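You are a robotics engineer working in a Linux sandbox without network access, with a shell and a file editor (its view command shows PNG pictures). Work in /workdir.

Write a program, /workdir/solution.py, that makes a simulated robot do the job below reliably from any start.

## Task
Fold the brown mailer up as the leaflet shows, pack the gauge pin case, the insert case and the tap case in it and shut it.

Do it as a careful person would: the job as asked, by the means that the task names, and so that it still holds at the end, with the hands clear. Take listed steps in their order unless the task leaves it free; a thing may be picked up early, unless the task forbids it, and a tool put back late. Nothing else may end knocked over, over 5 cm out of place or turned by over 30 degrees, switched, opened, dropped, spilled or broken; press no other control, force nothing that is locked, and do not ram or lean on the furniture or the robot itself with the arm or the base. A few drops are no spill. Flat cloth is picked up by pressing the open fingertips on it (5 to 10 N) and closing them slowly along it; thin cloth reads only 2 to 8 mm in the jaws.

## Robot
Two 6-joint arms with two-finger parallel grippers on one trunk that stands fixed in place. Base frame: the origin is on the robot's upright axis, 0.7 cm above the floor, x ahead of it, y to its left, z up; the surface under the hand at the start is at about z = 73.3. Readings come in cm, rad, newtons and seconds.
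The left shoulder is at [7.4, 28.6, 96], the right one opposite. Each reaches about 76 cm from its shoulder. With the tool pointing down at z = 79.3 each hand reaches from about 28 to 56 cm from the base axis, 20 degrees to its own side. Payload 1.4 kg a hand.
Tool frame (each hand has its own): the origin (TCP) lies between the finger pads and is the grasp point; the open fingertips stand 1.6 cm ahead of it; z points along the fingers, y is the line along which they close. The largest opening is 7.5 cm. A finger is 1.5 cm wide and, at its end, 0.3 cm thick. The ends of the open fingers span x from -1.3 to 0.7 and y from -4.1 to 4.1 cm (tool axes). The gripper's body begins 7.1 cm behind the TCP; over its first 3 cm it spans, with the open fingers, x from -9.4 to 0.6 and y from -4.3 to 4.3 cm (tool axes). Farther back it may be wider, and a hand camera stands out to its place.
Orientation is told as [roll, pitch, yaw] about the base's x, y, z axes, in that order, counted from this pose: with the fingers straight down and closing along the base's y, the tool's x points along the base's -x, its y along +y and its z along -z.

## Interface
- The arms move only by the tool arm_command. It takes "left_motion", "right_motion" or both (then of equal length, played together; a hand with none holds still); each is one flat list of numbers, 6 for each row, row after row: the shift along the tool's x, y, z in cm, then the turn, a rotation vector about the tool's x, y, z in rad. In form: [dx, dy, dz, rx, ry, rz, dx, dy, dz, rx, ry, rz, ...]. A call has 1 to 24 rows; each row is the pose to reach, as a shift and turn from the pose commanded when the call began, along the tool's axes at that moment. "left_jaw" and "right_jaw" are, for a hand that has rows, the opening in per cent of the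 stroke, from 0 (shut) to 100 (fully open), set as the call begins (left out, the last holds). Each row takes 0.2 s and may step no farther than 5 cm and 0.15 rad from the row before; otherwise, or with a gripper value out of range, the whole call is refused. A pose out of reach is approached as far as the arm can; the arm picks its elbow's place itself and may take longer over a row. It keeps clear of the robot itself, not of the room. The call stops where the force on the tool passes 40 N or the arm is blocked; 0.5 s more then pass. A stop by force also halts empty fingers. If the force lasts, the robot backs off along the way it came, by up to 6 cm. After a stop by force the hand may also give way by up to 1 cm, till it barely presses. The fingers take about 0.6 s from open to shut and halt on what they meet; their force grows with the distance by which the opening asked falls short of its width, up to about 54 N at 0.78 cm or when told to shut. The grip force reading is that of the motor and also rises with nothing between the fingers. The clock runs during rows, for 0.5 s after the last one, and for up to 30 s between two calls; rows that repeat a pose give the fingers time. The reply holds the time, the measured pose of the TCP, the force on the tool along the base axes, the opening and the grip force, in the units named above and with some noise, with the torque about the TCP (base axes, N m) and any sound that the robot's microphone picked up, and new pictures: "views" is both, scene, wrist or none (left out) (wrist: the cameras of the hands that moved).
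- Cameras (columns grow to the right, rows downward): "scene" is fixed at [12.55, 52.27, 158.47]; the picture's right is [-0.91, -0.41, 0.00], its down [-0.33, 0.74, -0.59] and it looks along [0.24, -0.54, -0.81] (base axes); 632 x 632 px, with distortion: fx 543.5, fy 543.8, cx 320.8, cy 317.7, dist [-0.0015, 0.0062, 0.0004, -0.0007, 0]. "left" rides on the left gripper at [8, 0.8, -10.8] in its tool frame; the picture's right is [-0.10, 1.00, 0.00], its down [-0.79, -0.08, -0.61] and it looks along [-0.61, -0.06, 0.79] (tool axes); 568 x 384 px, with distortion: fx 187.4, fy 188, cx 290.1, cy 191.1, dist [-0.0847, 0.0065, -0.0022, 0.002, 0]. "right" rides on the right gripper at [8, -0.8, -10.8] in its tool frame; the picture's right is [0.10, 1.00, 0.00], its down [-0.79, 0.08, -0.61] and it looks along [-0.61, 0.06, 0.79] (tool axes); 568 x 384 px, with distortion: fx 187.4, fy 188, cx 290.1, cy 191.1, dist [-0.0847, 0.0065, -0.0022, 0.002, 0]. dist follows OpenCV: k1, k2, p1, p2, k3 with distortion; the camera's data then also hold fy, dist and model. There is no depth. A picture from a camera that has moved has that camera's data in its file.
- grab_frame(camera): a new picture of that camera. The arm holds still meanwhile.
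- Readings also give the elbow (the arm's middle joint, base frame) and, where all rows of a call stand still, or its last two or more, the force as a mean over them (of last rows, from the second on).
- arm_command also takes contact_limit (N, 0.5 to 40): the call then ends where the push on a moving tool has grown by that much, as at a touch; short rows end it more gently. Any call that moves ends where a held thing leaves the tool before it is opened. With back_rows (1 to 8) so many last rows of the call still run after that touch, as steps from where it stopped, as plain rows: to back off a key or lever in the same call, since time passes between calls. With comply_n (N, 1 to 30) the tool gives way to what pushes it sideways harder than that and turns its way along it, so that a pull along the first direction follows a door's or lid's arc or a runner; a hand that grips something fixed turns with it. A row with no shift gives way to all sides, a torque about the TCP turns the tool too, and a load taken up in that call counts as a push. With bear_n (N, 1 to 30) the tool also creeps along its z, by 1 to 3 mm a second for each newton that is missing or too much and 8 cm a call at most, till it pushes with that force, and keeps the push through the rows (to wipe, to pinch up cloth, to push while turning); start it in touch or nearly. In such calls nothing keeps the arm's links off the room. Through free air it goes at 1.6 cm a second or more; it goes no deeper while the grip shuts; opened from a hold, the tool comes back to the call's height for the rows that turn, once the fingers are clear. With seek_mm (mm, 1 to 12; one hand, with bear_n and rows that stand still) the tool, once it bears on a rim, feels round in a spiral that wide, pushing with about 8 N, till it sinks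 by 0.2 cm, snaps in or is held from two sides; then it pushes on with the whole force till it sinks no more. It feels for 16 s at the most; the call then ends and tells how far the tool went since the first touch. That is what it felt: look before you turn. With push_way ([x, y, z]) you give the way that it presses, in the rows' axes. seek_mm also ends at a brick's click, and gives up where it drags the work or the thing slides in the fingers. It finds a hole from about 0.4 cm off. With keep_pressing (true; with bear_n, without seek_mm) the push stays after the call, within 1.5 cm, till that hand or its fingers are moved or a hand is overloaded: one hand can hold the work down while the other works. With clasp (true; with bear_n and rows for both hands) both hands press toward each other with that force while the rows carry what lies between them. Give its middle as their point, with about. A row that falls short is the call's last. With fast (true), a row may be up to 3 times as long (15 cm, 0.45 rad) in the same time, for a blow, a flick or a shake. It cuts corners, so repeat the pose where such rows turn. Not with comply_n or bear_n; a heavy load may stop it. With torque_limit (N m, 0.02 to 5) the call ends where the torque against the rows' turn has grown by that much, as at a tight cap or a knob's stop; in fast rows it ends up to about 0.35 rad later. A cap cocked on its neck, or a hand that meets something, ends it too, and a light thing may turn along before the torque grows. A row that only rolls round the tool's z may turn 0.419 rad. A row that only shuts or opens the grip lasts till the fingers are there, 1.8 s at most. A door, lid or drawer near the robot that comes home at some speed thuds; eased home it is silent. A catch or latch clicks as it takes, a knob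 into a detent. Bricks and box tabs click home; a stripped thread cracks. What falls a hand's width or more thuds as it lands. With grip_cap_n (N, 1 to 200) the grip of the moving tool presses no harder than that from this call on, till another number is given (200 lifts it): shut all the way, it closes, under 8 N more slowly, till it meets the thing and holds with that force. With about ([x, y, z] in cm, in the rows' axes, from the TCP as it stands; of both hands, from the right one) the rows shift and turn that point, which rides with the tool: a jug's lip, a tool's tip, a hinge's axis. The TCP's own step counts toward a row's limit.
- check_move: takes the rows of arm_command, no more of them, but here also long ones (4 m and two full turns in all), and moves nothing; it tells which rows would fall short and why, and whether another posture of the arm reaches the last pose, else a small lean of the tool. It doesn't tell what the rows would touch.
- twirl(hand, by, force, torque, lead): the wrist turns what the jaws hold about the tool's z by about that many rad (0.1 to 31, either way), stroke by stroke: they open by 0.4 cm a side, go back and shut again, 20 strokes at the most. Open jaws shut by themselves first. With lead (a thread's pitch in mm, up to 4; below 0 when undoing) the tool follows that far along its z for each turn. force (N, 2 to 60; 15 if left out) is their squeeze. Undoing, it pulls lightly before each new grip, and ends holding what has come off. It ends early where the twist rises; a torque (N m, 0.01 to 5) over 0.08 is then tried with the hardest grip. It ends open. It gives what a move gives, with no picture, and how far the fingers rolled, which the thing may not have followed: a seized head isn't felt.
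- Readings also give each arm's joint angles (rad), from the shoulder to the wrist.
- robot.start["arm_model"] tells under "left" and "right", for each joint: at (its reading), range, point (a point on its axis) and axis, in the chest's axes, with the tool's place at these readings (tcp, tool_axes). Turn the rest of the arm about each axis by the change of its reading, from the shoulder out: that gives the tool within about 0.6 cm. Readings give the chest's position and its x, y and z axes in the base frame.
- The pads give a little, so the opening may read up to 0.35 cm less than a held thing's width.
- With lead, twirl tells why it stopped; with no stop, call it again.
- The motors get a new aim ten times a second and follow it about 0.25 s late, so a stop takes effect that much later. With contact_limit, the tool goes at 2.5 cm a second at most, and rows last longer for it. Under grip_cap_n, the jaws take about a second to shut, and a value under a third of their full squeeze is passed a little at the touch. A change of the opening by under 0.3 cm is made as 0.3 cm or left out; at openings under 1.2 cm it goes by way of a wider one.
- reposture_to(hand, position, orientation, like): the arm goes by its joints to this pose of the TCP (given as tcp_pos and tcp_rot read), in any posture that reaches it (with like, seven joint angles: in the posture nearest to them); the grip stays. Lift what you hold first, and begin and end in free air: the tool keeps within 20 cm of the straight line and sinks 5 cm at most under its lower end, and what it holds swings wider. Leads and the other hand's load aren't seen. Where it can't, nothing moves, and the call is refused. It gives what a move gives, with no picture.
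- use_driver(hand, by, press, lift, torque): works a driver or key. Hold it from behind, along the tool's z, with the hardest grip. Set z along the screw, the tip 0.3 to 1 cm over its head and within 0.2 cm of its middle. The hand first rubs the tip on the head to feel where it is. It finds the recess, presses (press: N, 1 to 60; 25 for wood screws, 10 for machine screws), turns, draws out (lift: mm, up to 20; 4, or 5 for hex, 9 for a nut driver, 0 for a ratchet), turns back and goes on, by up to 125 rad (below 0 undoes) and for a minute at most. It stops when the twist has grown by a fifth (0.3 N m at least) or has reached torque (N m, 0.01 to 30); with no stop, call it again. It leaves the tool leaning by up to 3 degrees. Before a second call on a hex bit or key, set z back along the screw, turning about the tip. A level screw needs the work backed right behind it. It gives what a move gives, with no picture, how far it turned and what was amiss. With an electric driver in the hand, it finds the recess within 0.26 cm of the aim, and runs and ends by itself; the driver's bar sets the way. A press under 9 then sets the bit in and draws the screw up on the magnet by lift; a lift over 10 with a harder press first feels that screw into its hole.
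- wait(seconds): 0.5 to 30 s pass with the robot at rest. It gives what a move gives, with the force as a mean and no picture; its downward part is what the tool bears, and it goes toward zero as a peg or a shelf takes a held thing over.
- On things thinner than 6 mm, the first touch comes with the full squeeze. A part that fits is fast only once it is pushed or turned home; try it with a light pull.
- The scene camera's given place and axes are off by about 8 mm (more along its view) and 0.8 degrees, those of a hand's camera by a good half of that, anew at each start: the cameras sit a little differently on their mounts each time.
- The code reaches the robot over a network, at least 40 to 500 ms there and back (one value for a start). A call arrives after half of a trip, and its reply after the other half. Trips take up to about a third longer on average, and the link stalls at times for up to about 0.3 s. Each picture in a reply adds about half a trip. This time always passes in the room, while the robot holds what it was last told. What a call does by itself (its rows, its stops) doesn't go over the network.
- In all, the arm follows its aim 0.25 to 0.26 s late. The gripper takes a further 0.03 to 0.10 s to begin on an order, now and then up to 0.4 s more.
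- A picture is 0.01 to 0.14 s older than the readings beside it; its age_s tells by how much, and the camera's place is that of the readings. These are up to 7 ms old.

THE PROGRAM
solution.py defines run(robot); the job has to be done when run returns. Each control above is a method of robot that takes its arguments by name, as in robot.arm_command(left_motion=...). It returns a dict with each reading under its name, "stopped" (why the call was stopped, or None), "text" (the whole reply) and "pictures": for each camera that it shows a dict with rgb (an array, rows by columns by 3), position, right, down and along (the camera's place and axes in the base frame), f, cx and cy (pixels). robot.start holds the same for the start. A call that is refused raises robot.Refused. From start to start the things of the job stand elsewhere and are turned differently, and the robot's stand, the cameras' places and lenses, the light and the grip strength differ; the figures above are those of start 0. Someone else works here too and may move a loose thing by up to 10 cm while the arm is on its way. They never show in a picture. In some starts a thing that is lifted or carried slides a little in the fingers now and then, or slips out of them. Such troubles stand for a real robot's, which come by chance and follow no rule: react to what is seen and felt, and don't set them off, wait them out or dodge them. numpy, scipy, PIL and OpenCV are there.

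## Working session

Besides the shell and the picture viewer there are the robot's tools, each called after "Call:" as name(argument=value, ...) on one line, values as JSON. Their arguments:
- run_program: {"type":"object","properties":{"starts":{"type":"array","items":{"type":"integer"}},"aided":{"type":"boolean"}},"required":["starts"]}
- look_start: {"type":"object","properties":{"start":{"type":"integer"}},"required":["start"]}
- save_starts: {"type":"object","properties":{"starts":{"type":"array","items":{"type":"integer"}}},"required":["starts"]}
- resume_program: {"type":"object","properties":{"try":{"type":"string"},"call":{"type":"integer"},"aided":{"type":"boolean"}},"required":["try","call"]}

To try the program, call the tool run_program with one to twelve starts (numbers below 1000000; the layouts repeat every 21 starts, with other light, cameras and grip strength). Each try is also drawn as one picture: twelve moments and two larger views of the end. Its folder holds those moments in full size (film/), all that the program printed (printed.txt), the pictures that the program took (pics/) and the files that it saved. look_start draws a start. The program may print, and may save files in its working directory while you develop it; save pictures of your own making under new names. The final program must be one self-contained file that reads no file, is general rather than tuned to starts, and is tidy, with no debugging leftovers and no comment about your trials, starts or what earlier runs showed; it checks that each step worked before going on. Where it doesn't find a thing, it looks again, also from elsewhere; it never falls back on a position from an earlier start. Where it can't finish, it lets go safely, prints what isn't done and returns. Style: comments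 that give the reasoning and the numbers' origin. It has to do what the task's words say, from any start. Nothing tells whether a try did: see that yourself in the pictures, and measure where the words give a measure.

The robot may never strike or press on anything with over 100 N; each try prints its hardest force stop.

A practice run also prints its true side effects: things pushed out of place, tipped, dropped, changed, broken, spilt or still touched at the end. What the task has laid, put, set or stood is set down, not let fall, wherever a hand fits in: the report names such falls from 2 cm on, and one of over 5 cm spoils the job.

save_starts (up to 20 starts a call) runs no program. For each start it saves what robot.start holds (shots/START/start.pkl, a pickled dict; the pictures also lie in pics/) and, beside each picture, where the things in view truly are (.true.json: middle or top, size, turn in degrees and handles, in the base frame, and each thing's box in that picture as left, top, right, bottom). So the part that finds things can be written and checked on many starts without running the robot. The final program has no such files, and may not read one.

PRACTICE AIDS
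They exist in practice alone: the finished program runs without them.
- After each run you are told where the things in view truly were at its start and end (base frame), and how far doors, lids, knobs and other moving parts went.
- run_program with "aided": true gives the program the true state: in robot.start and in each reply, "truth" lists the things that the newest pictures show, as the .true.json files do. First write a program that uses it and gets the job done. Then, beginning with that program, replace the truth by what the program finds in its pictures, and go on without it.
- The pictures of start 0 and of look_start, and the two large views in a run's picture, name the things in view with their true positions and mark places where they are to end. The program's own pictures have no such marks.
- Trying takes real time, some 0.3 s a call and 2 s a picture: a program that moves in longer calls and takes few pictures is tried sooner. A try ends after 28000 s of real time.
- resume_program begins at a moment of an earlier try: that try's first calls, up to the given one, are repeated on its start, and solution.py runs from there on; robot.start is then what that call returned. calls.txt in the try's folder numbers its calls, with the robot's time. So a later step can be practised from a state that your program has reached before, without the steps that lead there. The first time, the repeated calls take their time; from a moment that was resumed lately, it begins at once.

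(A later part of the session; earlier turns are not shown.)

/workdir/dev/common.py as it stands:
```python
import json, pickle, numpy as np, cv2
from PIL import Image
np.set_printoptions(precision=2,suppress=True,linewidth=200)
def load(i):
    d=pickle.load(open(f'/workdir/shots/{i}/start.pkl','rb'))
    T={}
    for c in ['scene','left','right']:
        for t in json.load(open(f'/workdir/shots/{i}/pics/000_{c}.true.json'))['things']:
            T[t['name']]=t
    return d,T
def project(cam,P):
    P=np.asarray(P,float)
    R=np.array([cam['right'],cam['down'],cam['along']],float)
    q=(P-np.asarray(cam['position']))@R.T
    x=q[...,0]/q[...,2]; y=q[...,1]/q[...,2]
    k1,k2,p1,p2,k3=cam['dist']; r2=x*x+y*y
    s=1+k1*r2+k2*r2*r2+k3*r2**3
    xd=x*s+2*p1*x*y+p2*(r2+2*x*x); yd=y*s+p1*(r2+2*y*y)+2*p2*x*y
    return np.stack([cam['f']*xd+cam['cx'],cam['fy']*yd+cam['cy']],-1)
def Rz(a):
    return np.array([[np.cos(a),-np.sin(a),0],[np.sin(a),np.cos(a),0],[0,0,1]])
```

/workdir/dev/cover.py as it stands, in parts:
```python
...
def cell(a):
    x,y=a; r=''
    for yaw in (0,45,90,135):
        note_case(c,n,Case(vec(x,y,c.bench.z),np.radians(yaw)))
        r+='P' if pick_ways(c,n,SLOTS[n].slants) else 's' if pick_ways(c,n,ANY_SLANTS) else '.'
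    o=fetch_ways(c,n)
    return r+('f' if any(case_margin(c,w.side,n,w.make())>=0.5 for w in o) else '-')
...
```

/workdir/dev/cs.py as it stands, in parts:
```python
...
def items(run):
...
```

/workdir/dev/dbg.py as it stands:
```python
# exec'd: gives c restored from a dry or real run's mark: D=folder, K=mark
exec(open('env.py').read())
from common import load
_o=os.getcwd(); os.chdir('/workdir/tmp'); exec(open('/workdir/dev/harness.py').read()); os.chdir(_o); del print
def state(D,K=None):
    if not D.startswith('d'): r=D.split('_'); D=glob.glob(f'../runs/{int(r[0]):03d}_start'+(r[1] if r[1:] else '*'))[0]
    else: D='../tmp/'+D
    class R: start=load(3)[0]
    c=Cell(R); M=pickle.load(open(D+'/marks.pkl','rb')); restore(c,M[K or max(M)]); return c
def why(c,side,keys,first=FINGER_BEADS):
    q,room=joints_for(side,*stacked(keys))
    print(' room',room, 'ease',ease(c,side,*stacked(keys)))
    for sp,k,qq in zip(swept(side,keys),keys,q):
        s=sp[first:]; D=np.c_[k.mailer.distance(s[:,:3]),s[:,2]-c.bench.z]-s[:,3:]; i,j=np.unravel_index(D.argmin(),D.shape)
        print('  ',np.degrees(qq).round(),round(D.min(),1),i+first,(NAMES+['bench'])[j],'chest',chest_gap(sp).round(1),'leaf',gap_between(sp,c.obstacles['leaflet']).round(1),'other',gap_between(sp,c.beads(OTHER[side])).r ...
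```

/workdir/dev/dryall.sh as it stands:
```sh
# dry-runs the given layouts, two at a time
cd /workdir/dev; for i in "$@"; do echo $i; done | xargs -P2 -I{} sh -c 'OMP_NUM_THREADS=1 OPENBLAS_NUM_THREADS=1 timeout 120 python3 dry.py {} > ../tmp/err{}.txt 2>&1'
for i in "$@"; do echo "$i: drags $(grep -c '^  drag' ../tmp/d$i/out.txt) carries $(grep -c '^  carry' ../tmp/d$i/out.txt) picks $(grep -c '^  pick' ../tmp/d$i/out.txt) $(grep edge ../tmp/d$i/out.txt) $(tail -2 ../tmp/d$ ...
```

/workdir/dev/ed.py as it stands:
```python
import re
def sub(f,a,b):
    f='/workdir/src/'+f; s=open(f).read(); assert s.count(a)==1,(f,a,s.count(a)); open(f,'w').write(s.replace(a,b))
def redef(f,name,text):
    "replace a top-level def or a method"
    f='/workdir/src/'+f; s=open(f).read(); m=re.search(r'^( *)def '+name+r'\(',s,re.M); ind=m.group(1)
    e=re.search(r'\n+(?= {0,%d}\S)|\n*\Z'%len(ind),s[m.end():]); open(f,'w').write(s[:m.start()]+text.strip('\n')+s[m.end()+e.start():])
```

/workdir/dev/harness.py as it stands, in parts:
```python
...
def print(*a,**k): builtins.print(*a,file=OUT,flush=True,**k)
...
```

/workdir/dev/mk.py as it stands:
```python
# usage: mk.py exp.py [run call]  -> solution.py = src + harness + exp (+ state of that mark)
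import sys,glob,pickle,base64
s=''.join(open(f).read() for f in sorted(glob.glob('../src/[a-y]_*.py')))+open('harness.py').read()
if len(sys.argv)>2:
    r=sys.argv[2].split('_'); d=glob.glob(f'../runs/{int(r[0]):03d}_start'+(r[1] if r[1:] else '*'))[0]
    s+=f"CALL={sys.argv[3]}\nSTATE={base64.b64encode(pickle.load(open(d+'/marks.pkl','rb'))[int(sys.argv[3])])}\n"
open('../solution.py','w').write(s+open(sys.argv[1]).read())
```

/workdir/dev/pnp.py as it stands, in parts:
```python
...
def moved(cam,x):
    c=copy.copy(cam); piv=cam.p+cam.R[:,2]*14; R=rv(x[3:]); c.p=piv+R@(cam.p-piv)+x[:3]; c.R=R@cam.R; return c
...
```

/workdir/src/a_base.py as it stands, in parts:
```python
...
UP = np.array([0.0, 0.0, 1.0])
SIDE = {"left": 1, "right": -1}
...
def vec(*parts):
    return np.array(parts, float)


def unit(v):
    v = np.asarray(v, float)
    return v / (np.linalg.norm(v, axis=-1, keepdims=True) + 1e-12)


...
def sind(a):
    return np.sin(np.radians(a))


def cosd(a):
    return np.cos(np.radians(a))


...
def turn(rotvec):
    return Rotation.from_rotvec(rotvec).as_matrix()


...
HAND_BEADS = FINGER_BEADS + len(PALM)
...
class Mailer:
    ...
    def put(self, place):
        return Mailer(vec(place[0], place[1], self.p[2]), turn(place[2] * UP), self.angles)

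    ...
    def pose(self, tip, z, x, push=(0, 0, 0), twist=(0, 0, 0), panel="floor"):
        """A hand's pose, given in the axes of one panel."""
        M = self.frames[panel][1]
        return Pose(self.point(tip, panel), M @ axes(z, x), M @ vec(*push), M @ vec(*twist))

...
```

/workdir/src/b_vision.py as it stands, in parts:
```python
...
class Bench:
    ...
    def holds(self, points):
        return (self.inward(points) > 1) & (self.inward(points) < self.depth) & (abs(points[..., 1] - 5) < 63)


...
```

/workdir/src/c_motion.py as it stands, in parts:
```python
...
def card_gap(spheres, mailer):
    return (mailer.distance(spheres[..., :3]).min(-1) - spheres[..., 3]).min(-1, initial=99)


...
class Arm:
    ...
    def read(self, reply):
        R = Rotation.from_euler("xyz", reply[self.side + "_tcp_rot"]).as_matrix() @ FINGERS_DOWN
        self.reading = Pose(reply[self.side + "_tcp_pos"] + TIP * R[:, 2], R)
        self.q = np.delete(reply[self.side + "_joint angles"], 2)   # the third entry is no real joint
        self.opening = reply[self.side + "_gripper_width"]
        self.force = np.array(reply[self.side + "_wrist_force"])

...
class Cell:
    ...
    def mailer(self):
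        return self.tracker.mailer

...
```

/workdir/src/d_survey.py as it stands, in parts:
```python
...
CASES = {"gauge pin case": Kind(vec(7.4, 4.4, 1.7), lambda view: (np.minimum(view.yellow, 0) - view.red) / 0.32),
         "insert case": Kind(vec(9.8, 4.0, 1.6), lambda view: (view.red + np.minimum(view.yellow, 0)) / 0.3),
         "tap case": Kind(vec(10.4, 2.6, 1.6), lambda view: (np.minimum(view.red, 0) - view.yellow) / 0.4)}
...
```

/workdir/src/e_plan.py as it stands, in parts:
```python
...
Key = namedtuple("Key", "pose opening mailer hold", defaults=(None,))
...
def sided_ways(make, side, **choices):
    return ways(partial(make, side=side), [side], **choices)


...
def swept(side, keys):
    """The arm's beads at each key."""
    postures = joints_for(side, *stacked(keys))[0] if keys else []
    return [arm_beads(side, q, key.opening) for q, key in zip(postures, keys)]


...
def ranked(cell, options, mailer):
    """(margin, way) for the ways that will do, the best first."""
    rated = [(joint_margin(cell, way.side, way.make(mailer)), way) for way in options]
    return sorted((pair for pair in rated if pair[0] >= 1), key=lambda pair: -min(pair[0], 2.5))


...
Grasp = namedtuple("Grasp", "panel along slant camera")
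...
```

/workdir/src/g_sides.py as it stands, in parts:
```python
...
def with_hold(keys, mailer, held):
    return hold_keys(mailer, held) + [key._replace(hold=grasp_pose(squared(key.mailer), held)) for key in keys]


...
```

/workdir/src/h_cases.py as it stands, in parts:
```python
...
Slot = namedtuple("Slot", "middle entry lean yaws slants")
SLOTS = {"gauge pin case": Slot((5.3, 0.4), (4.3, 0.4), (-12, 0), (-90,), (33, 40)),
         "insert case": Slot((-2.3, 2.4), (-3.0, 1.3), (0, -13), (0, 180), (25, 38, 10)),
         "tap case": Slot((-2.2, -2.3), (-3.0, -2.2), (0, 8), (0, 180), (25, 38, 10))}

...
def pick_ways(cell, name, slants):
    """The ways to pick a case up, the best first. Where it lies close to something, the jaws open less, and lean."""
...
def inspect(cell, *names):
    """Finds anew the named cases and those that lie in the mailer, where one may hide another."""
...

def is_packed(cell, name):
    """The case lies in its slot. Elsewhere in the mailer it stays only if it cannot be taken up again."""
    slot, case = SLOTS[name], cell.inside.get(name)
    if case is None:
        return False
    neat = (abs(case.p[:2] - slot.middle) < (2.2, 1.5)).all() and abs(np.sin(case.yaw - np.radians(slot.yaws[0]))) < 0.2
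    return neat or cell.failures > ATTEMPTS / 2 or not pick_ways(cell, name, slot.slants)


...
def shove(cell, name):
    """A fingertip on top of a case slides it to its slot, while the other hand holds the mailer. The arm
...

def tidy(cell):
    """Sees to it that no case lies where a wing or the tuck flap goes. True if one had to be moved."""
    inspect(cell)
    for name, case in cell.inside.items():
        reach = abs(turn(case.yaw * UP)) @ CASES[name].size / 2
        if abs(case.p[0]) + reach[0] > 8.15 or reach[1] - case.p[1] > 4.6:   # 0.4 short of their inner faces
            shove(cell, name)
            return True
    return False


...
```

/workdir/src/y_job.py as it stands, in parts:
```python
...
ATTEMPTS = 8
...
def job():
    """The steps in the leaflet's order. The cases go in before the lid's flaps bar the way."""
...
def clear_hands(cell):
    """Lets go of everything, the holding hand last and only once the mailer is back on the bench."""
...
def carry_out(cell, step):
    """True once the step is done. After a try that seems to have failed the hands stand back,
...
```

```bash
cd /workdir; for r in 130 124; do echo "#### $r"; awk '/MARK.*fold the tuck/{f=1} f' runs/066_start$r/out.txt | cut -c1-260 | awk '/^  pull/{n++; if(n%3) next} {print}' | head -90; done
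```

```text
#### 130
== MARK 820 fold the tuck flap t 1450.4 cpu 50
  carry left {'lift': 1.5, 'slant': 75, 'along': -4, 'camera': -1} [ 38.     4.   -70.01] goal [ 38.     4.   -70.01]
    834 l carried at [-6.6 -0.3  3.3] err [-0.3 -0.3 -0.1] [-1.  0. -0.] F [-1. -2.  3.] T [  7. -19.   2.] w 0.26
  >> 840 carried 0.84 [37.8  3.8 73.2] -70 | 37.6 2.6 73.2 -72.0 0 FW=91/91 BW=89/90 LID=-5/-6 TF=67/67 RFE=90/90 RBE=92/90? ROW=88/90? RWT=86/87 RIW=94/92 RLW=95/93? LFE=88/90? LBE=88/90? LOW=89/90 LWT=86/88 LIW=94/91 LLW=90/91
  inspect right {'height': 25, 'roll': 0}
  in 849  gau [5.9 0.5] 89 ([5.9 0.5] 90) ins [-3.5  2.3] 0 ([-3.2  2.2] 3) tap [-3.6 -2.3] -1 ([-3.5 -2.3] -0)
  shove insert case left {'spot': array([-4.48,  1.4 ,  1.75]), 'side': 'left', 'veer': 1, 'held': Grasp(panel='front wall', along=5.0, slant=60, camera=1)}
  pull 3.8 [0.45 0.05 0.25] [ 0.89 -1.51  2.81]
  pull 5.0 [ 0.54 -0.08  0.3 ] [ 1.   -1.67  2.84]
  pull 6.2 [ 0.53 -0.27  0.31] [ 1.06 -1.86  2.85]
  pull 7.4 [ 0.6  -0.32  0.28] [ 1.13 -1.91  2.82]
  pull 8.6 [ 0.73 -0.39  0.41] [ 1.26 -1.98  2.95]
  pull 9.8 [ 0.85 -0.52  0.34] [ 1.4  -2.09  2.91]
  inspect right {'height': 25, 'roll': 0}
  in 913  gau [5.8 0.5] 90 ([5.9 0.6] 89) ins [-3.5  2.2] 1 ([-3.2  2.4] -2) tap [-3.6 -2.5] 0 ([-3.5 -2.3] -1)
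  shove gauge pin case right {'spot': array([5.94, 0.57, 1.85]), 'side': 'right', 'veer': 1, 'held': Grasp(panel='front wall', along=-5.0, slant=60, camera=-1)}
  pull 3.0 [-0.11  0.11  0.05] [0.2  0.97 2.79]
  pull 4.2 [-0.22  0.28 -0.06] [0.09 1.14 2.67]
  pull 5.4 [-0.28  0.34 -0.03] [0.04 1.2  2.71]
  pull 6.6 [-0.43  0.68 -0.05] [-0.12  1.52  2.68]
  inspect right {'height': 25, 'roll': 0}
  in 970  gau [5.8 0.5] 89 ([6.  0.5] 91) ins [-3.4  2.3] 0 ([-3.1  2.4] -3) tap [-3.6 -2.4] 0 ([-3.4 -2.4] -0)
  shove gauge pin case right {'spot': array([5.99, 0.49, 1.85]), 'side': 'right', 'veer': 1, 'held': Grasp(panel='front wall', along=-5.0, slant=60, camera=-1)}
  pull 3.8 [-0.21  0.17  0.09] [4.71 0.32 3.69]
  pull 5.0 [-0.21  0.19  0.11] [4.7  0.33 3.71]
  pull 6.2 [-0.21  0.2   0.11] [4.7  0.34 3.71]
  pull 7.4 [-0.2   0.19  0.15] [4.67 0.36 3.73]
  pull 8.6 [-0.17  0.34  0.12] [4.7  0.51 3.71]
  pull 9.8 [-0.09  0.4   0.13] [4.78 0.57 3.71]
  pull 11.0 [-0.24  0.36  0.02] [4.63 0.52 3.61]
  pull 12.2 [-0.24  0.36  0.03] [4.63 0.53 3.62]
  pull 13.4 [-0.26  0.42  0.09] [4.58 0.64 3.66]
  inspect right {'height': 25, 'roll': 0}
  in 1043  gau [5.9 0.6] 90 ([5.9 0.6] 91) ins [-3.5  2.4] 1 ([-3.4  2.6] -2) tap [-3.6 -2.4] 0 ([-3.5 -2.4] -0)
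  shove gauge pin case right {'spot': array([5.94, 0.58, 1.85]), 'side': 'right', 'veer': 1, 'held': Grasp(panel='front wall', along=-5.0, slant=60, camera=-1)}
  pull 3.4 [-0.14  0.07  0.05] [-0.27  0.7   2.65]
  pull 4.6 [-0.16  0.12  0.15] [-0.29  0.75  2.75]
  pull 5.8 [-0.32  0.39  0.1 ] [-0.45  1.02  2.7 ]
  lid left {'lean': 20, 'camera': -1, 'firm': 3.5}
    1100 l  at [-0.2  6.8 18.1] err [-0.2 -0.   0.1] [0. 0. 0.] F [6. 5. 2.] T [-10.   2.   2.] w 5.95
    1101 l  at [-0.1  3.9 17. ] err [-0.1 -0.1  0.1] [0. 0. 0.] F [7. 6. 2.] T [-6.  3. -9.] w 5.66
    1102 l  at [-0.   1.4 15.3] err [ 0.  -0.3  0. ] [-0. -0. -0.] F [6. 5. 2.] T [-11.   7.  -6.] w 5.34
    1103 l  at [-0.1 -0.2 13.6] err [-0.1 -0.1  0.4] [ 0. -0. -0.] F [3. 3. 3.] T [ -8.   0. -11.] w 5.06
    1104 l  at [-0.3 -0.1 12.3] err [-0.2  0.1 -0. ] [0. 0. 0.] F [ 1. -0.  5.] T [-8. 13.  2.] w 4.48
    1105 l  at [-0.2 -1.2 10.9] err [-0.1 -0.1  0.2] [-0. -0.  0.] F [6. 2. 3.] T [ -9.  11. -11.] w 3.87
    1106 l  at [-0.3 -3.3  7. ] err [-0.2 -0.6  0.3] [ 0.  1. -1.] F [-3. -3. 11.] T [-22.  18.   0.] w 3.81
    1107 l  at [-0.1 -3.4  6.9] err [-0.  -0.1  0.2] [ 0. -0. -0.] F [0. 0. 0.] T [24. -6. -1.] w 4.19
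    1108 l  at [-0.1 -3.7  6.5] err [-0.1  0.2 -0.1] [ 1. -0. -0.] F [-5. -2.  4.] T [15. -3.  9.] w 4.9
    1109 l  at [-0.1 -3.8  6.8] err [-0.1  0.5  0.1] [ 2.  0. -0.] F [-3. -2.  6.] T [23. -1. 10.] w 5.82
    1110 l  at [-0.1 -4.3  7. ] err [-0.1  0.7  0.4] [ 2.  1. -0.] F [-4. -4. 12.] T [41.  8. 16.] w 6.98
  >> 1116 0.66 [38.8  5.6 73.1] -64 | 38.8 4.3 73.2 -66.0 0 FW=89/89 BW=89/90 LID=87/82 TF=92/96 RFE=90/90? RBE=92/91? ROW=88/90 RWT=86/93 RIW=95/86 RLW=94/93 LFE=88/90? LBE=88/90? LOW=90/90 LWT=85/93 LIW=95/86 LLW=90/94
  press left {'lean': 0, 'camera': -1}
    1126 l  at [-0.2 -4.7  7. ] err [-0.2 -0.3  0.4] [ 0.  1. -0.] F [ 5. -1. 11.] T [18. 10. -7.] w 5.79
    1127 l  at [-0.2 -4.9  7.1] err [-0.2  0.1  0.7] [ 2.  1. -0.] F [-5. -4. 12.] T [50. 10.  6.] w 6.98
  >> 1133 0.70 [39.   5.8 73.1] -64 | 38.8 4.3 73.2 -66.0 0 FW=89/89 BW=89/90 LID=87/83 TF=92/96 RFE=90/90? RBE=92/91? ROW=88/90 RWT=86/93 RIW=95/86? RLW=94/93 LFE=88/90? LBE=88/90? LOW=90/90 LWT=85/93 LIW=95/86 LLW=90/94
== MARK 1133 shut the lid t 1945.5 cpu 65
DONE
== MARK 1134 end t 1948.9 cpu 65
#### 124
== MARK 880 fold the tuck flap t 1619.5 cpu 57
  carry right {'lift': 1.5, 'slant': 75, 'along': -4, 'camera': 1} [  48.     -8.   -150.01] goal [  48.     -8.   -150.01]
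    898 r carried at [-7.9  1.2  3.6] err [-0.2 -0.4  0.2] [-1.  0.  0.] F [-1. -0.  3.] T [-6. -9.  4.] w 0.27
  >> 904 carried 0.81 [47.9 -7.3 74. ] -149 | 48.0 -7.6 74.1 -150.0 0 FW=90/90 BW=89/91 LID=-6/-8 TF=68/69 RFE=91/90? RBE=85/90? ROW=88/90? RWT=86/88 RIW=94/91 RLW=93/92? LFE=90/90 LBE=85/90? LOW=89/90 LWT=86/87 LIW=95/92 LLW=90/92
  inspect left {'height': 25, 'roll': 180}
  in 912  gau [5.9 1.1] 91 ([6.  1.2] 91) ins [-3.4  2.4] 4 ([-3.2  2.4] 2) tap [-3.8 -2.1] 0 ([-3.8 -1.9] -1)
  carry right {'lift': 1.5, 'slant': 75, 'along': -4, 'camera': 1} [  48.     -8.   -110.01] goal [  48.     -8.   -110.01]
    927 r carried at [ 0.7 -6.   3.1] err [ 0.1  0.  -0.3] [-0. -1. -0.] F [-1. -0.  2.] T [-15.  23.  -8.] w 0.23
  >> 933 carried 0.83 [47.8 -8.2 74. ] -110 | 48.0 -8.4 74.1 -111.0 0 FW=90/90 BW=89/91 LID=-6/-8 TF=68/69 RFE=91/90? RBE=85/90? ROW=88/90? RWT=86/88 RIW=94/91 RLW=93/92? LFE=90/90 LBE=84/90? LOW=89/90 LWT=86/87 LIW=95/92 LLW=90/92
  shove gauge pin case right {'spot': array([6.  , 1.18, 1.85]), 'side': 'right', 'veer': 1, 'held': Grasp(panel='front wall', along=-5.0, slant=45, camera=-1)}
  pull 3.8 [-0.32  0.46 -0.02] [0.53 2.41 2.34]
  pull 5.0 [-0.37  0.53  0.01] [0.48 2.48 2.37]
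  pull 6.2 [-0.43  0.55 -0.06] [0.41 2.49 2.3 ]
  pull 7.4 [-0.49  0.66 -0.04] [0.31 2.63 2.31]
  carry right {'lift': 1.5, 'slant': 75, 'along': -4, 'camera': 1} [  48.     -8.   -150.01] goal [  48.     -8.   -150.01]
    1002 r carried at [-5.9 -2.   3.4] err [-0.1 -0.4 -0. ] [-1. -0. -0.] F [-1.  1.  3.] T [-16. -31.   8.] w 0.27
  >> 1008 carried 0.76 [47.9 -7.5 74. ] -150 | 48.1 -7.7 74.1 -150.0 0 FW=91/91 BW=89/90 LID=-6/-8 TF=69/69 RFE=91/90 RBE=85/90? ROW=88/90? RWT=86/93 RIW=94/86 RLW=93/94? LFE=90/90 LBE=84/90? LOW=89/90 LWT=86/87 LIW=95/92 LLW=90/92
  inspect left {'height': 25, 'roll': 180}
  in 1016  gau [6.1 1. ] 91 ([6.  1.3] 91) ins [-3.3  2.3] 4 ([-3.3  2.4] 4) tap [-3.7 -2. ] -1 ([-3.8 -2. ] -2)
  carry right {'lift': 1.5, 'slant': 75, 'along': -4, 'camera': 1} [  48.     -8.   -110.01] goal [  48.     -8.   -110.01]
    1030 r carried at [ 0.5 -5.9  3.6] err [-0.1  0.2  0.2] [-0.  0. -0.] F [-7. -1.  7.] T [ 23. -39. -15.] w 0.27
  >> 1036 carried 0.85 [48.3 -8.5 74. ] -112 | 48.4 -8.8 74.1 -111.0 0 FW=91/90 BW=89/90 LID=-6/-8 TF=69/69 RFE=91/90? RBE=85/90? ROW=88/90? RWT=86/93 RIW=94/86 RLW=93/94? LFE=90/90 LBE=84/90? LOW=89/90 LWT=86/87 LIW=95/92 LLW=90/92
  shove gauge pin case right {'spot': array([6.02, 1.25, 1.85]), 'side': 'right', 'veer': 1, 'held': Grasp(panel='front wall', along=-5.0, slant=45, camera=-1)}
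  pull 3.4 [-0.29  0.37 -0.11] [0.44 1.7  2.36]
  pull 4.6 [-0.41  0.5  -0.1 ] [0.31 1.83 2.37]
  pull 5.8 [-0.45  0.54 -0.1 ] [0.28 1.87 2.38]
  pull 7.0 [-0.48  0.68 -0.08] [0.25 2.02 2.39]
  pull 8.2 [-0.52  0.83 -0.06] [0.16 2.19 2.41]
  carry right {'lift': 1.5, 'slant': 75, 'along': -4, 'camera': 1} [  48.     -8.   -150.01] goal [  48.     -8.   -150.01]
    1106 r carried at [-6.3 -2.9  3.3] err [-0.1 -0.6 -0.1] [-1.  0.  0.] F [ 2. -2.  2.] T [ -9. -16.   4.] w 0.23
  >> 1112 carried 0.77 [47.7 -7.2 74. ] -149 | 47.9 -7.4 74.1 -150.0 0 FW=90/90 BW=89/90 LID=-7/-8 TF=69/69 RFE=91/90? RBE=85/90? ROW=88/90? RWT=86/93 RIW=94/86 RLW=93/94 LFE=90/90 LBE=84/90? LOW=89/90 LWT=85/88 LIW=95/92 LLW=91/92
  inspect left {'height': 25, 'roll': 180}
  in 1120  gau [6.2 1.1] 91 ([6.2 1.3] 90) ins [-3.2  2.3] 4 ([-3.2  2.4] 3) tap [-3.6 -2.1] -1 ([-3.7 -2. ] -1)
  carry right {'lift': 1.5, 'slant': 75, 'along': -4, 'camera': 1} [  46.     -8.   -120.01] goal [  46.     -8.   -120.01]
    1136 r carried at [ 1.3 -7.1  3.5] err [ 0.2 -0.2  0.1] [-1. -0.  0.] F [-3.  1.  4.] T [ 11. -24.  -3.] w 0.27
  >> 1142 carried 0.78 [45.9 -8.2 74. ] -120 | 46.0 -8.4 74.1 -121.0 0 FW=90/91 BW=89/90 LID=-7/-8 TF=69/69 RFE=91/90? RBE=85/90? ROW=88/90? RWT=86/93 RIW=94/86 RLW=93/94? LFE=90/90 LBE=84/90? LOW=89/90 LWT=85/88 LIW=95/92 LLW=91/92
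  shove gauge pin case right {'spot': array([6.16, 1.33, 1.85]), 'side': 'right', 'veer': 1, 'held': Grasp(panel='front wall', along=-5.0, slant=60, camera=-1)}
  pull 3.4 [-0.23  0.39 -0.01] [0.51 2.14 2.45]
  pull 4.6 [-0.28  0.4  -0.02] [0.45 2.15 2.44]
  pull 5.8 [-0.35  0.5  -0.02] [0.39 2.26 2.44]
  pull 7.0 [-0.33  0.53  0.02] [0.41 2.28 2.48]
  pull 8.2 [-0.32  0.64  0.05] [0.41 2.39 2.51]
  pull 9.4 [-0.46  0.94  0.07] [0.28 2.69 2.52]
  carry right {'lift': 1.5, 'slant': 75, 'along': -4, 'camera': 1} [  48.     -8.   -150.01] goal [  48.     -8.   -150.01]
    1203 r carried at [-7.4 -1.4  3.5] err [-0.1 -0.5  0.1] [-1. -0. -0.] F [ 0. -1.  1.] T [-8. -6.  2.] w 0.27
  >> 1209 carried 0.79 [47.7 -7.2 74. ] -150 | 47.9 -7.4 74.1 -150.0 0 FW=90/90 BW=89/90 LID=-7/-8 TF=69/69 RFE=90/90? RBE=85/90? ROW=88/90? RWT=86/93 RIW=94/86 RLW=93/94? LFE=90/90 LBE=84/90? LOW=89/90 LWT=85/88 LIW=95/92 LLW=91/92
  inspect left {'height': 25, 'roll': 180}
  in 1217  gau [6.3 1.1] 90 ([6.2 1.4] 90) ins [-3.1  2.5] 4 ([-3.1  2.5] 4) tap [-3.6 -2. ] -1 ([-3.7 -2. ] -1)
  carry right {'lift': 1.5, 'slant': 75, 'along': -4, 'camera': 1} [  46.     -8.   -120.01] goal [  46.     -8.   -120.01]
    1234 r carried at [ 1.1 -6.8  3.4] err [ 0.   0.1 -0. ] [-0. -0. -0.] F [-3.  1.  5.] T [-23.  31. -16.] w 0.27
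  >> 1240 carried 0.83 [46.1 -8.4 74. ] -121 | 46.3 -8.6 74.1 -121.0 0 FW=90/90 BW=89/90 LID=-7/-8 TF=69/69 RFE=91/90? RBE=85/90? ROW=88/90? RWT=86/93 RIW=94/86 RLW=93/94? LFE=90/90 LBE=84/90? LOW=89/90 LWT=85/88 LIW=95/92 LLW=91/92
  shove gauge pin case right {'spot': array([6.23, 1.39, 1.85]), 'side': 'right', 'veer': 1, 'held': Grasp(panel='front wall', along=-5.0, slant=60, camera=-1)}
  pull 3.0 [-0.19  0.24 -0.06] [0.49 1.99 2.37]
  pull 4.2 [-0.25  0.4   0.  ] [0.43 2.15 2.44]
  pull 5.4 [-0.29  0.44  0.  ] [0.39 2.19 2.44]
  pull 6.6 [-0.35  0.55 -0.03] [0.32 2.3  2.4 ]
  pull 7.8 [-0.33  0.56  0.01] [0.35 2.31 2.44]
  pull 9.0 [-0.39  0.7   0.05] [0.29 2.45 2.49]
  pull 10.2 [-0.5   1.09  0.09] [0.17 2.84 2.53]
  carry right {'lift': 1.5, 'slant': 75, 'along': -4, 'camera': 1} [  48.     -8.   -150.01] goal [  48.     -8.   -150.01]
    1308 r carried at [-7.3 -1.6  3.4] err [ 0.1 -0.4 -0. ] [-0. -0.  0.] F [-1. -0.  3.] T [ -9. -17.   7.] w 0.27
  >> 1314 carried 0.77 [47.6 -7.6 74. ] -150 | 47.7 -7.8 74.1 -150.0 0 FW=90/90 BW=90/90 LID=-7/-9 TF=69/69 RFE=90/90? RBE=85/90? ROW=88/90? RWT=86/93 RIW=94/86 RLW=93/94? LFE=90/90 LBE=84/90? LOW=89/90 LWT=85/88 LIW=95/92 LLW=91/92
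  lid right {'lean': 20, 'camera': 1, 'firm': 3.5}
    1326 r  at [ 0.1  7.  17.6] err [ 0.1  0.1 -0.3] [ 0. -1. -0.] F [-8.  2.  2.] T [-5. -7.  5.] w 5.97
    1327 r  at [ 0.   3.9 16.5] err [-0.  -0.1 -0.4] [-0. -0. -0.] F [-6.  3.  2.] T [-5. -2.  8.] w 5.66
    1328 r  at [ 0.   1.  14.7] err [-0.1 -0.6 -0.5] [-1. -0.  0.] F [-8.  2.  3.] T [-10.  -2.   2.] w 5.36
    1329 r  at [ 0.1 -0.5 13.1] err [ 0.  -0.3 -0. ] [-0. -0.  0.] F [-1.  2.  5.] T [ -1. -10.   4.] w 5.05
    1330 r  at [ 0.1 -0.3 12.4] err [0.1 0.  0.1] [ 0. -0. -0.] F [-0. -1.  6.] T [-2. -6. -3.] w 4.48
    1331 r  at [ 0.  -1.8 10.8] err [-0.1 -0.6  0.2] [-1.  0.  0.] F [-0. -1.  5.] T [-12. -12.  14.] w 3.72
    1332 r  at [ 0.1 -3.8  6.9] err [ 0.  -1.1  0.3] [-1.  0.  1.] F [8. 3. 5.] T [-12.  -6.   5.] w 3.69
    1333 r  at [-0.2 -3.9  6.5] err [-0.3 -0.6 -0.1] [0. 0. 1.] F [-6. -2.  4.] T [16. -2. -5.] w 4.22
    1334 r  at [-0.2 -4.2  6.9] err [-0.2 -0.3  0.3] [1. 0. 1.] F [-5. -2.  5.] T [22. -4. -9.] w 4.94
    1335 r  at [-0.1 -4.4  7.1] err [-0.2  0.1  0.5] [1. 0. 1.] F [-4. -2.  8.] T [31.  7. -9.] w 5.81
    1336 r  at [-0.1 -4.8  7.2] err [-0.2  0.2  0.6] [3. 0. 1.] F [ 0. -2. 15.] T [68. -2. -9.] w 7.03
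  >> 1342 0.82 [47.5 -7.6 74. ] -150 | 47.6 -7.7 74.1 -150.0 0 FW=90/89 BW=89/90 LID=83/79 TF=66/98 RFE=90/90? RBE=85/90? ROW=88/90 RWT=86/93 RIW=94/86 RLW=93/94 LFE=90/90? LBE=84/90? LOW=89/90 LWT=85/88 LIW=95/92? LLW=90/92
  press right {'lean': 20, 'camera': 1}
    1353 r  at [ 0.9 -4.7  7.2] err [ 0.9 -0.3  0.6] [ 0. -2.  0.] F [ 4. -1. 11.] T [ 19. -17.  -8.] w 5.81
    1354 r  at [ 1.  -5.1  7.3] err [ 0.9 -0.1  0.7] [ 2. -2.  0.] F [-1. -2. 19.] T [ 69. -21. -11.] w 6.99
  >> 1360 0.83 [47.5 -7.6 74. ] -150 | 47.6 -7.7 74.1 -150.0 0 FW=90/89 BW=89/90 LID=83/80 TF=66/98 RFE=90/90 RBE=85/90? ROW=88/90 RWT=86/93 RIW=94/86 RLW=93/94 LFE=90/90? LBE=84/90? LOW=89/90 LWT=85/88 LIW=95/92? LLW=90/92
== MARK 1360 shut the lid t 2419.0 cpu 76
  >> 1363 recovered 0.83 [47.5 -7.6 74. ] -150 | 47.6 -7.7 74.1 -150.0 0 FW=90/89 BW=89/90 LID=83/80 TF=69/98 RFE=90/90? RBE=85/90? ROW=88/90 RWT=86/93 RIW=94/86 RLW=93/94 LFE=90/90? LBE=84/90? LOW=89/90 LWT=85/88 LIW=95/92? LLW=90/92
  press right {'lean': 20, 'camera': 1}
    1371 r  at [ 1.1 -4.7  7. ] err [ 1.  -0.3  0.3] [ 0. -2.  0.] F [ 1. -1. 11.] T [ 15. -11. -10.] w 5.81
    1372 r  at [ 1.1 -5.   7.1] err [ 1.  -0.   0.6] [ 1. -2.  0.] F [ 1. -2. 18.] T [ 70.  -5. -17.] w 6.99
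  >> 1378 0.85 [47.5 -7.7 74. ] -150 | 47.6 -7.7 74.1 -150.0 0 FW=90/89 BW=89/89 LID=83/82 TF=66/95 RFE=90/90 RBE=85/90? ROW=88/90 RWT=86/93 RIW=94/86 RLW=93/94 LFE=90/90? LBE=84/90? LOW=89/90 LWT=85/88 LIW=95/92? LLW=90/93
== MARK 1378 shut the lid t 2458.2 cpu 78
  >> 1381 recovered 0.85 [47.5 -7.7 74. ] -150 | 47.6 -7.7 74.1 -150.0 0 FW=90/89 BW=89/89 LID=84/82 TF=70/95 RFE=90/90? RBE=84/90? ROW=88/90 RWT=85/93 RIW=94/86 RLW=93/94 LFE=90/90? LBE=84/90? LOW=89/90 LWT=85/88 LIW=95/92? LLW=90/93
  press left {'lean': -20, 'camera': -1}
    1393 l  at [ 0.6 -5.3  7.5] err [ 0.5 -0.9  0.8] [-2. -1.  0.] F [1. 6. 7.] T [  9.  -8. -10.] w 5.78
    1394 l  at [ 0.7 -5.   7.3] err [0.6 0.  0.8] [ 0. -2.  0.] F [ 2. -9. 12.] T [ 41. -10.  -5.] w 6.92
```

```bash
cd /workdir; grep -n "BEADS" src/a_base.py; grep -n "def arm_beads" -B22 -A16 src/a_base.py; grep "^  in \|^  carry\|MARK.*\(pack\|wing\|tuck\)" runs/065_start124/out.txt | tail -22 | cut -c1-150
```

```text
158:TIP_BEADS = 2 * np.count_nonzero(FINGER[:, 2] > -2)
159:FINGER_BEADS = 2 * len(FINGER)
160:HAND_BEADS = FINGER_BEADS + len(PALM)
161:UPPER_BEADS = 9   # the last ones, from the forearm's middle up
142-def beads(a, b, count, radius):
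143-    """A row of spheres (x, y, z, r) from a to b."""
144-    centres = np.linspace(a, b, count, axis=-2)
145-    return np.concatenate([centres, np.full(centres.shape[:-1] + (1,), radius)], -1)
146-
147-
148-# Spheres that fill the hand, in the tip's axes, sized from the robot's description and its
149-# pictures. A finger is a flat triangle: straight on the camera's side, with a heel opposite.
150-FINGER = np.vstack([beads((0.4, 0.15, -0.15), (-0.4, 0.15, -0.15), 2, 0.15),
151-                    beads((0.35, 0.25, -1.3), (-1.5, 0.25, -1.3), 3, 0.25),
152-                    beads((0.25, 0.35, -2.6), (-2.7, 0.35, -2.6), 3, 0.35),
153-                    beads((0, 0.65, -4.3), (-4.4, 0.65, -4.3), 4, 0.65),
154-                    beads((-0.5, 1.1, -7), (-8.3, 1.1, -7), 5, 1.2)])
155-PALM = np.vstack([beads((-0.5, y, -9.6), (-8.3, y, -9.6), 4, 1.5) for y in (-3.2, 0, 3.2)]
156-                 + [beads((-4.4, 0, -12.5), (-4.4, 0, -19), 3, 3.3), [(-8.3, 0, -12, 1.6)],
157-                    beads((0, 0, -13.9), (6, 0, -13.5), 4, 1.0), [(8.7, 0, -13.3, 2.2)]])
158-TIP_BEADS = 2 * np.count_nonzero(FINGER[:, 2] > -2)
159-FINGER_BEADS = 2 * len(FINGER)
160-HAND_BEADS = FINGER_BEADS + len(PALM)
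161-UPPER_BEADS = 9   # the last ones, from the forearm's middle up
162-
163-
164:def arm_beads(side, q, opening, *load):
165-    """Spheres that fill the fingers from the tips on, the rest of the hand and the arm, in that order."""
166-    c = chain(side, q)
167-    finger = FINGER + [0, opening / 2, 0, 0]
168-    local = np.vstack([np.hstack([finger, finger * [1, -1, 1, 1]]).reshape(-1, 4), PALM, *load])
169-    centres = local[:, :3] @ np.swapaxes(c.R, -1, -2) + c.p[..., None, :]
170-    hand = np.concatenate([centres, 0 * centres[..., :1] + local[:, 3:]], -1)
171-    _, shoulder, elbow, knuckle, wrist, _ = np.moveaxis(c.points, -2, 0)
172-    motor = SIDE[side] * c.axes[..., 4, :]
173-    along = unit(knuckle - elbow)
174-    crank = elbow + 5.8 * np.cross(along, c.axes[..., 1, :]) + 1.4 * along
175-    return np.concatenate([hand, beads(wrist + 3.5 * motor, wrist + 7 * motor, 2, 3.5),
176-                           beads(knuckle, knuckle, 1, 4.4), beads(knuckle, crank, 7, 3.5),
177-                           beads(crank, elbow, 2, 5.2), beads(elbow, (elbow + shoulder) / 2, 4, 3.5)], -2)
178-
179-
180-# ------------------------------------------------------------------ the mailer
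  carry left {'lift': 0, 'slant': 75, 'along': 4, 'camera': 1} [ 52.    12.   190.01] goal [  52.     12.   -170.01]
  carry left {'lift': 0, 'slant': 60, 'along': -4, 'camera': 1} [  48.07   14.81 -100.32] goal [ 44.     8.   -90.01]
  carry left {'lift': 0, 'slant': 75, 'along': -4, 'camera': -1} [ 44.     0.   -90.01] goal [ 44.     0.   -90.01]
  in 577  gau [4.9 0.5] 91 ([5.  0.5] 91) ins [-39.1  28.2] -31 tap [45.1  4.6] 69
== MARK 577 pack the gauge pin case t 1035.8 cpu 43
  carry left {'lift': 1.5, 'slant': 75, 'along': -4, 'camera': -1} [ 46.    -4.   -70.01] goal [ 46.    -4.   -70.01]
  in 640  gau [5.6 0.6] 91 ([5.5 0.5] 90) ins [-1.7  2.2] 1 ([-1.8  2.2] 0) tap [39.7 -9.8] 54
== MARK 640 pack the insert case t 1150.2 cpu 45
  carry right {'lift': 1.5, 'slant': 60, 'along': -4, 'camera': 1} [  50.      0.   -130.01] goal [  50.      0.   -130.01]
  in 698  gau [5.5 0.4] 90 ([5.6 0.6] 91) ins [-1.8  2.4] 2 ([-1.8  2.4] 0) tap [-3.2 -2.3] 1 ([-3.1 -2.2] 1)
== MARK 698 pack the tap case t 1257.1 cpu 48
  carry right {'lift': 1.5, 'slant': 75, 'along': 4, 'camera': 1} [ 44.    12.   -90.01] goal [ 44.    12.   -90.01]
== MARK 741 fold the left lid wing t 1348.3 cpu 49
  carry left {'lift': 1.5, 'slant': 75, 'along': -4, 'camera': -1} [ 42.   -12.   -90.01] goal [ 42.   -12.   -90.01]
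== MARK 786 fold the right lid wing t 1444.4 cpu 51
== MARK 827 fold the tuck flap t 1515.2 cpu 52
  carry right {'lift': 1.5, 'slant': 75, 'along': -4, 'camera': 1} [  48.    -12.   -150.01] goal [  48.    -12.   -150.01]
  in 855  gau [5.5 0.5] 90 ([5.4 0.5] 93) ins [-1.7  2.4] 2 ([-1.9  2.5] 2) tap [-3.3 -2.3] 1 ([-3.4 -2.3] 1)
  in 879  gau [5.5 0.5] 90 ([5.4 0.6] 92) ins [-1.7  2.4] 2 ([-1.8  2.5] 3) tap [-3.3 -2.3] 0 ([-3.2 -2.2] 1)
  in 900  gau [5.5 0.5] 90 ([5.4 0.7] 92) ins [-1.7  2.5] 2 ([-1.9  2.6] 3) tap [-3.2 -2.3] 0 ([-3.3 -2.1] 0)
  in 924  gau [5.6 0.6] 90 ([5.5 0.7] 89) ins [-1.7  2.5] 2 ([-1.9  2.7] 2) tap [-3.2 -2.1] 0 ([-3.4 -2. ] 1)
```

```bash
cd /workdir; python3 - <<'EOF'
import glob,re,numpy as np
R=[]
for f in sorted(glob.glob('runs/05[5-9]_*/out.txt')+glob.glob('runs/06[0-5]_*/out.txt')):
    L=open(f).read().split('\n'); last=None; packed=None
    for i,l in enumerate(L):
        if l.startswith('  in '):
            m=re.findall(r'(gau|ins|tap) \[\s*([-\d.]+)\s+([-\d.]+)\s*\] (-?\d+)',l)
            if len(m)==3:
                v=[float(x) for t in m for x in t[1:]]
                if 'pack the' in L[i+1]: packed=v; last=None
                elif last is None: last=v
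    if packed and last:
        R.append(packed+last); print(f[5:17],*[f'{x:5.1f}' for x in packed],'|',*[f'{b-a:4.1f}' for a,b in zip(packed,last)])
R=np.array(R); print(R.mean(0).round(2)); print(R.std(0).round(2))
EOF
```

```text
062_start104   5.1   0.8  90.0  -2.2   2.3   1.0  -3.0  -2.4   1.0 |  0.1  0.0  0.0 -0.1 -0.1  1.0  0.1 -0.1  0.0
062_start108   5.6   0.6  90.0  -2.1   2.3   1.0  -1.9  -2.2   0.0 | -0.1  0.1  0.0  0.1  0.2 -2.0 -0.2 -0.1  1.0
062_start109   5.1   0.6  90.0  -2.1   2.2   0.0  -2.5  -2.3   0.0 |  0.1  0.1  1.0  0.2  0.0  1.0  0.1 -0.1  1.0
062_start110   5.3   0.2  90.0  -2.5   2.1  -1.0  -2.7  -2.5   0.0 |  0.0  0.1  1.0  0.0  0.0  0.0  0.0  0.0  0.0
063_start105   5.4   1.1  91.0  -2.1   2.3   0.0  -2.4  -2.1   0.0 |  0.0  0.0  0.0  0.0  0.0 -1.0  0.1 -0.2  0.0
063_start106   5.0   0.6  91.0  -2.2   2.2   0.0  -2.5  -2.4   1.0 |  0.0  0.0 -1.0  0.1 -0.1  0.0  0.0 -0.2 -1.0
063_start107   5.5   0.9  91.0  -2.0   2.2   0.0  -2.3  -2.2   1.0 |  0.0  0.0 -1.0  0.1  0.1  0.0  0.1  0.0 -1.0
063_start111   5.1   0.4  92.0  -2.5   2.2   2.0  -2.5  -2.4   0.0 |  0.0  0.1  0.0  0.0  0.2 -1.0  0.0 -0.1  0.0
063_start112   5.7   0.4  96.0  -2.2   1.9   0.0  -1.6  -2.5   1.0 |  0.0 -0.1 -2.0  0.2  0.2 -1.0 -0.2  0.1 -1.0
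063_start115   5.3   0.1  90.0  -1.8   2.2   1.0  -2.3  -2.3   1.0 |  0.1 -0.1  0.0  0.0 -0.2  0.0  0.0  0.0 -1.0
064_start113   5.6   0.4  90.0  -2.4   2.1   0.0  -2.1  -2.6   1.0 | -0.1 -0.2  0.0 -0.1  0.0 -1.0 -0.1  0.0 -1.0
064_start114   5.2   1.3  91.0  -2.0   2.2  -2.0  -2.4  -2.4   0.0 |  0.0  0.1  0.0  0.0 -0.1  1.0  0.1 -0.1  1.0
064_start116   5.4   0.4  92.0  -3.0   2.0   1.0  -2.1  -2.4   0.0 |  0.0 -0.1  0.0  0.1 -0.1  0.0  0.1 -0.1  1.0
064_start117   5.1   0.8  91.0  -2.2   2.3   0.0  -2.6  -2.4   2.0 |  0.1 -0.1  0.0  0.0 -0.1  0.0  0.0 -0.1  0.0
064_start118   5.5  -0.1  91.0  -2.0   2.2   0.0  -2.2  -2.3   0.0 |  0.0 -0.2  0.0  0.0 -0.1  0.0  0.0 -0.2  0.0
064_start119   5.4   0.5  90.0  -2.1   2.1   0.0  -2.6  -2.4   0.0 |  0.0  0.0  0.0  0.0  0.1  0.0  0.0  0.1  0.0
064_start120   5.7   0.4  92.0  -2.2   2.2   2.0  -2.1  -2.6   0.0 |  0.0  0.0  0.0  0.0  0.0  0.0  0.1  0.0  0.0
064_start121   5.4   0.4  91.0  -2.5   2.3   0.0  -2.6  -2.4   0.0 |  0.0  0.1  0.0  0.1  0.0  1.0  0.0  0.0  0.0
065_start122   5.5   0.7  90.0  -1.9   2.1  -1.0  -2.9  -2.2   0.0 |  0.0  0.1  0.0 -0.1  0.1  0.0  0.0 -0.1  0.0
065_start123   5.5   0.3  91.0  -2.4   2.2  -1.0  -2.0  -2.2  -1.0 |  0.0  0.1  1.0  0.1  0.0  1.0  0.1 -0.1  1.0
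065_start124   5.5   0.4  90.0  -1.8   2.4   2.0  -3.2  -2.3   1.0 |  0.0  0.1  0.0  0.1  0.0  0.0 -0.1  0.0  0.0
065_start125   5.3   0.9  90.0  -1.8   2.2   1.0  -2.5  -2.4   1.0 |  0.0  0.1  0.0  0.0  0.1 -1.0  0.0  0.0  0.0
065_start126   5.5   0.8  93.0  -2.3   2.2   1.0  -1.9  -2.2   1.0 | -0.1  0.0 -1.0  0.0  0.2 -2.0  0.0  0.1 -1.0
065_start127   5.4   0.1  89.0  -2.5   2.2   0.0  -2.4  -2.5  -1.0 |  0.0  0.1  2.0 -0.1  0.0  1.0  0.0  0.1  1.0
065_start128   5.8  -0.3  92.0  -2.3   2.1   0.0  -2.1  -2.4   0.0 | -0.1 -0.2 -1.0  0.0  0.1  0.0 -0.2  0.0 -1.0
065_start129   5.5   0.5  91.0  -2.0   2.2   1.0  -2.3  -2.1   0.0 |  0.0 -0.1  0.0  0.0 -0.1  1.0  0.0 -0.1  0.0
[ 5.4   0.51 90.96 -2.2   2.19  0.31 -2.37 -2.35  0.35  5.4   0.51 90.92
 -2.17  2.2   0.23 -2.37 -2.4   0.31]
[0.2  0.35 1.34 0.27 0.1  0.95 0.35 0.13 0.68 0.17 0.4  0.96 0.28 0.13
 1.05 0.34 0.13 0.61]
```

```bash
cd /workdir/dev; cat > shv.py <<'EOF'
exec(open('dbg.py').read())
c=state('65_124',827)
import collections,time
def K(mailer, spot, side, out, lean, cam):
    fingers = unit((SIDE[side] * np.tan(np.radians(out)), np.tan(np.radians(lean)), -1))
    return [Key(mailer.pose(spot - back * fingers, fingers, (SIDE[side]*cosd(cam),sind(cam),0)), 0, mailer) for back in (6,3, 0)]
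def shove_keys(mailer, held, **k): return with_hold(K(mailer,**k),mailer,held)
M=c.mailer.put(vec(42,0,-1.57))
for side,spot in (('left',(-2.5,-2.3)),('left',(-4.5,-2.3)),('left',(-3.3,-3.2)),('left',(-3.6,1.6)),('right',(5.2,0.4)),('right',(4.6,-1))):
    ok=[]
    for out,lean,cam in itertools.product((-10,0,10,20,30,40),(-10,0,10,20,30,40),range(0,360,45)):
        keys=K(M,vec(*spot,1.8),side,out,lean,cam)
        g=min(card_gap(s[4:HAND_BEADS],M) for s in swept(side,keys))
        if g>0.3: ok.append((out,lean,cam))
    print(side,spot,len(ok),ok)
    s=SIDE[side]
    H=holds(side)+[Grasp('front wall',7.0*s,75,s),Grasp('front wall',6.5*s,60,s)]
    O=[w for o in ok for w in sided_ways(partial(shove_keys,spot=vec(*spot,1.8),out=o[0],lean=o[1],cam=o[2]),side,held=H)]
    cnt=collections.Counter()
    for pl in [(x,y,a) for x in (38,46) for y in (-10,0,10) for a in (-120,-90,-60)]:
        r=ranked(c,O,c.mailer.put(vec(pl[0],pl[1],np.radians(pl[2]))))
        cnt.update({tuple(w.make.keywords[k] for k in ('out','lean','cam'))+w.make.keywords['held'][1:3] for m,w in r if m>1.3})
    print('   ',cnt.most_common(8))
EOF
python3 shv.py
```

```text
left (-2.5, -2.3) 9 [(-10, 10, 0), (0, 10, 0), (0, 10, 180), (0, 20, 225), (10, 10, 180), (10, 20, 225), (20, 10, 180), (30, 10, 180), (40, 10, 180)]
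    []
left (-4.5, -2.3) 6 [(-10, 10, 0), (0, 10, 180), (0, 20, 225), (10, 10, 180), (10, 20, 225), (20, 10, 180)]
    []
left (-3.3, -3.2) 1 [(0, 0, 180)]
    []
left (-3.6, 1.6) 15 [(-10, 30, 0), (-10, 40, 225), (-10, 40, 270), (0, 20, 180), (0, 30, 180), (0, 40, 180), (0, 40, 225), (10, 20, 180), (10, 30, 180), (10, 40, 180), (10, 40, 225), (20, 20, 135), (20, 30, 180), (20, 40, 225), (30, 20, 135)]
    []
right (5.2, 0.4) 12 [(-10, 20, 180), (-10, 30, 225), (-10, 40, 270), (0, 10, 135), (0, 20, 180), (0, 30, 180), (0, 30, 225), (10, 10, 135), (10, 20, 180), (10, 30, 180), (20, 30, 180), (30, 30, 180)]
    []
right (4.6, -1) 12 [(-10, 10, 180), (-10, 30, 225), (-10, 30, 270), (0, 10, 180), (0, 20, 180), (0, 30, 225), (10, 10, 180), (10, 20, 180), (10, 30, 225), (20, 20, 180), (20, 30, 225), (30, 20, 180)]
    []
```

```bash
cd /workdir/dev; cp ../bak/src065/h_cases.py ../src/h_cases.py; cat > e1.py <<'EOF'
exec(open('ed.py').read())
sub('h_cases.py','Slot((-2.2, -2.3), (-3.0, -2.2)','Slot((-2.1, -2.3), (-2.9, -2.2)')
redef('h_cases.py','is_packed','''def in_the_way(name, case):
    """The case lies where a wing or the tuck flap goes, or within 0.4 of their inner faces."""
    reach = abs(turn(case.yaw * UP)) @ CASES[name].size / 2
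    return abs(case.p[0]) + reach[0] > 8.15 or reach[1] - case.p[1] > 4.6


def is_packed(cell, name):
    """The case lies in its slot. Elsewhere in the mailer it stays only if it cannot be taken up again."""
    slot, case = SLOTS[name], cell.inside.get(name)
    if case is None:
        return False
    neat = (abs(case.p[:2] - slot.middle) < (2.2, 1.5)).all() and abs(np.sin(case.yaw - np.radians(slot.yaws[0]))) < 0.2
    return (neat and not in_the_way(name, case)) or cell.failures > ATTEMPTS / 2 or not pick_ways(cell, name, slot.slants)
''')
redef('h_cases.py','tidy','''def tidy(cell):
    """Sees to it that no case is in the way of the lid's flaps. True if one had to be moved."""
    inspect(cell)
    for name, case in cell.inside.items():
        if in_the_way(name, case):
            shove(cell, name)
            return True
    return False
''')
EOF
python3 e1.py
cat > xt.py <<'EOF'
def main(c):
    global pack
    true=dict(SLOTS); off=dict((('tap case',(-3.3,-2.3)),('insert case',(-3.7,2.4)),('gauge pin case',(6.2,0.4))))
    real=pack
    def pack(cell,name):
        if name in off: SLOTS[name]=SLOTS[name]._replace(middle=off.pop(name))
        try: real(cell,name)
        finally: SLOTS.update(true)
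    S=list(job())
    c.stage3=1
    for k,step in list(enumerate(S)):
        if k: c.stage=k
        if not carry_out(c,step): print('GAVE UP',step.what); break
    else: print('DONE')
    clear_hands(c)
EOF
python3 mk.py xt.py; sh dryall.sh 0 2>&1 | tail -30
```

```text
0: drags 1 carries 7 picks 7   edge 22.5 0.0 leaflet 69.0 DONE == MARK 584 end t 1149.1999999999982 cpu 36 
```

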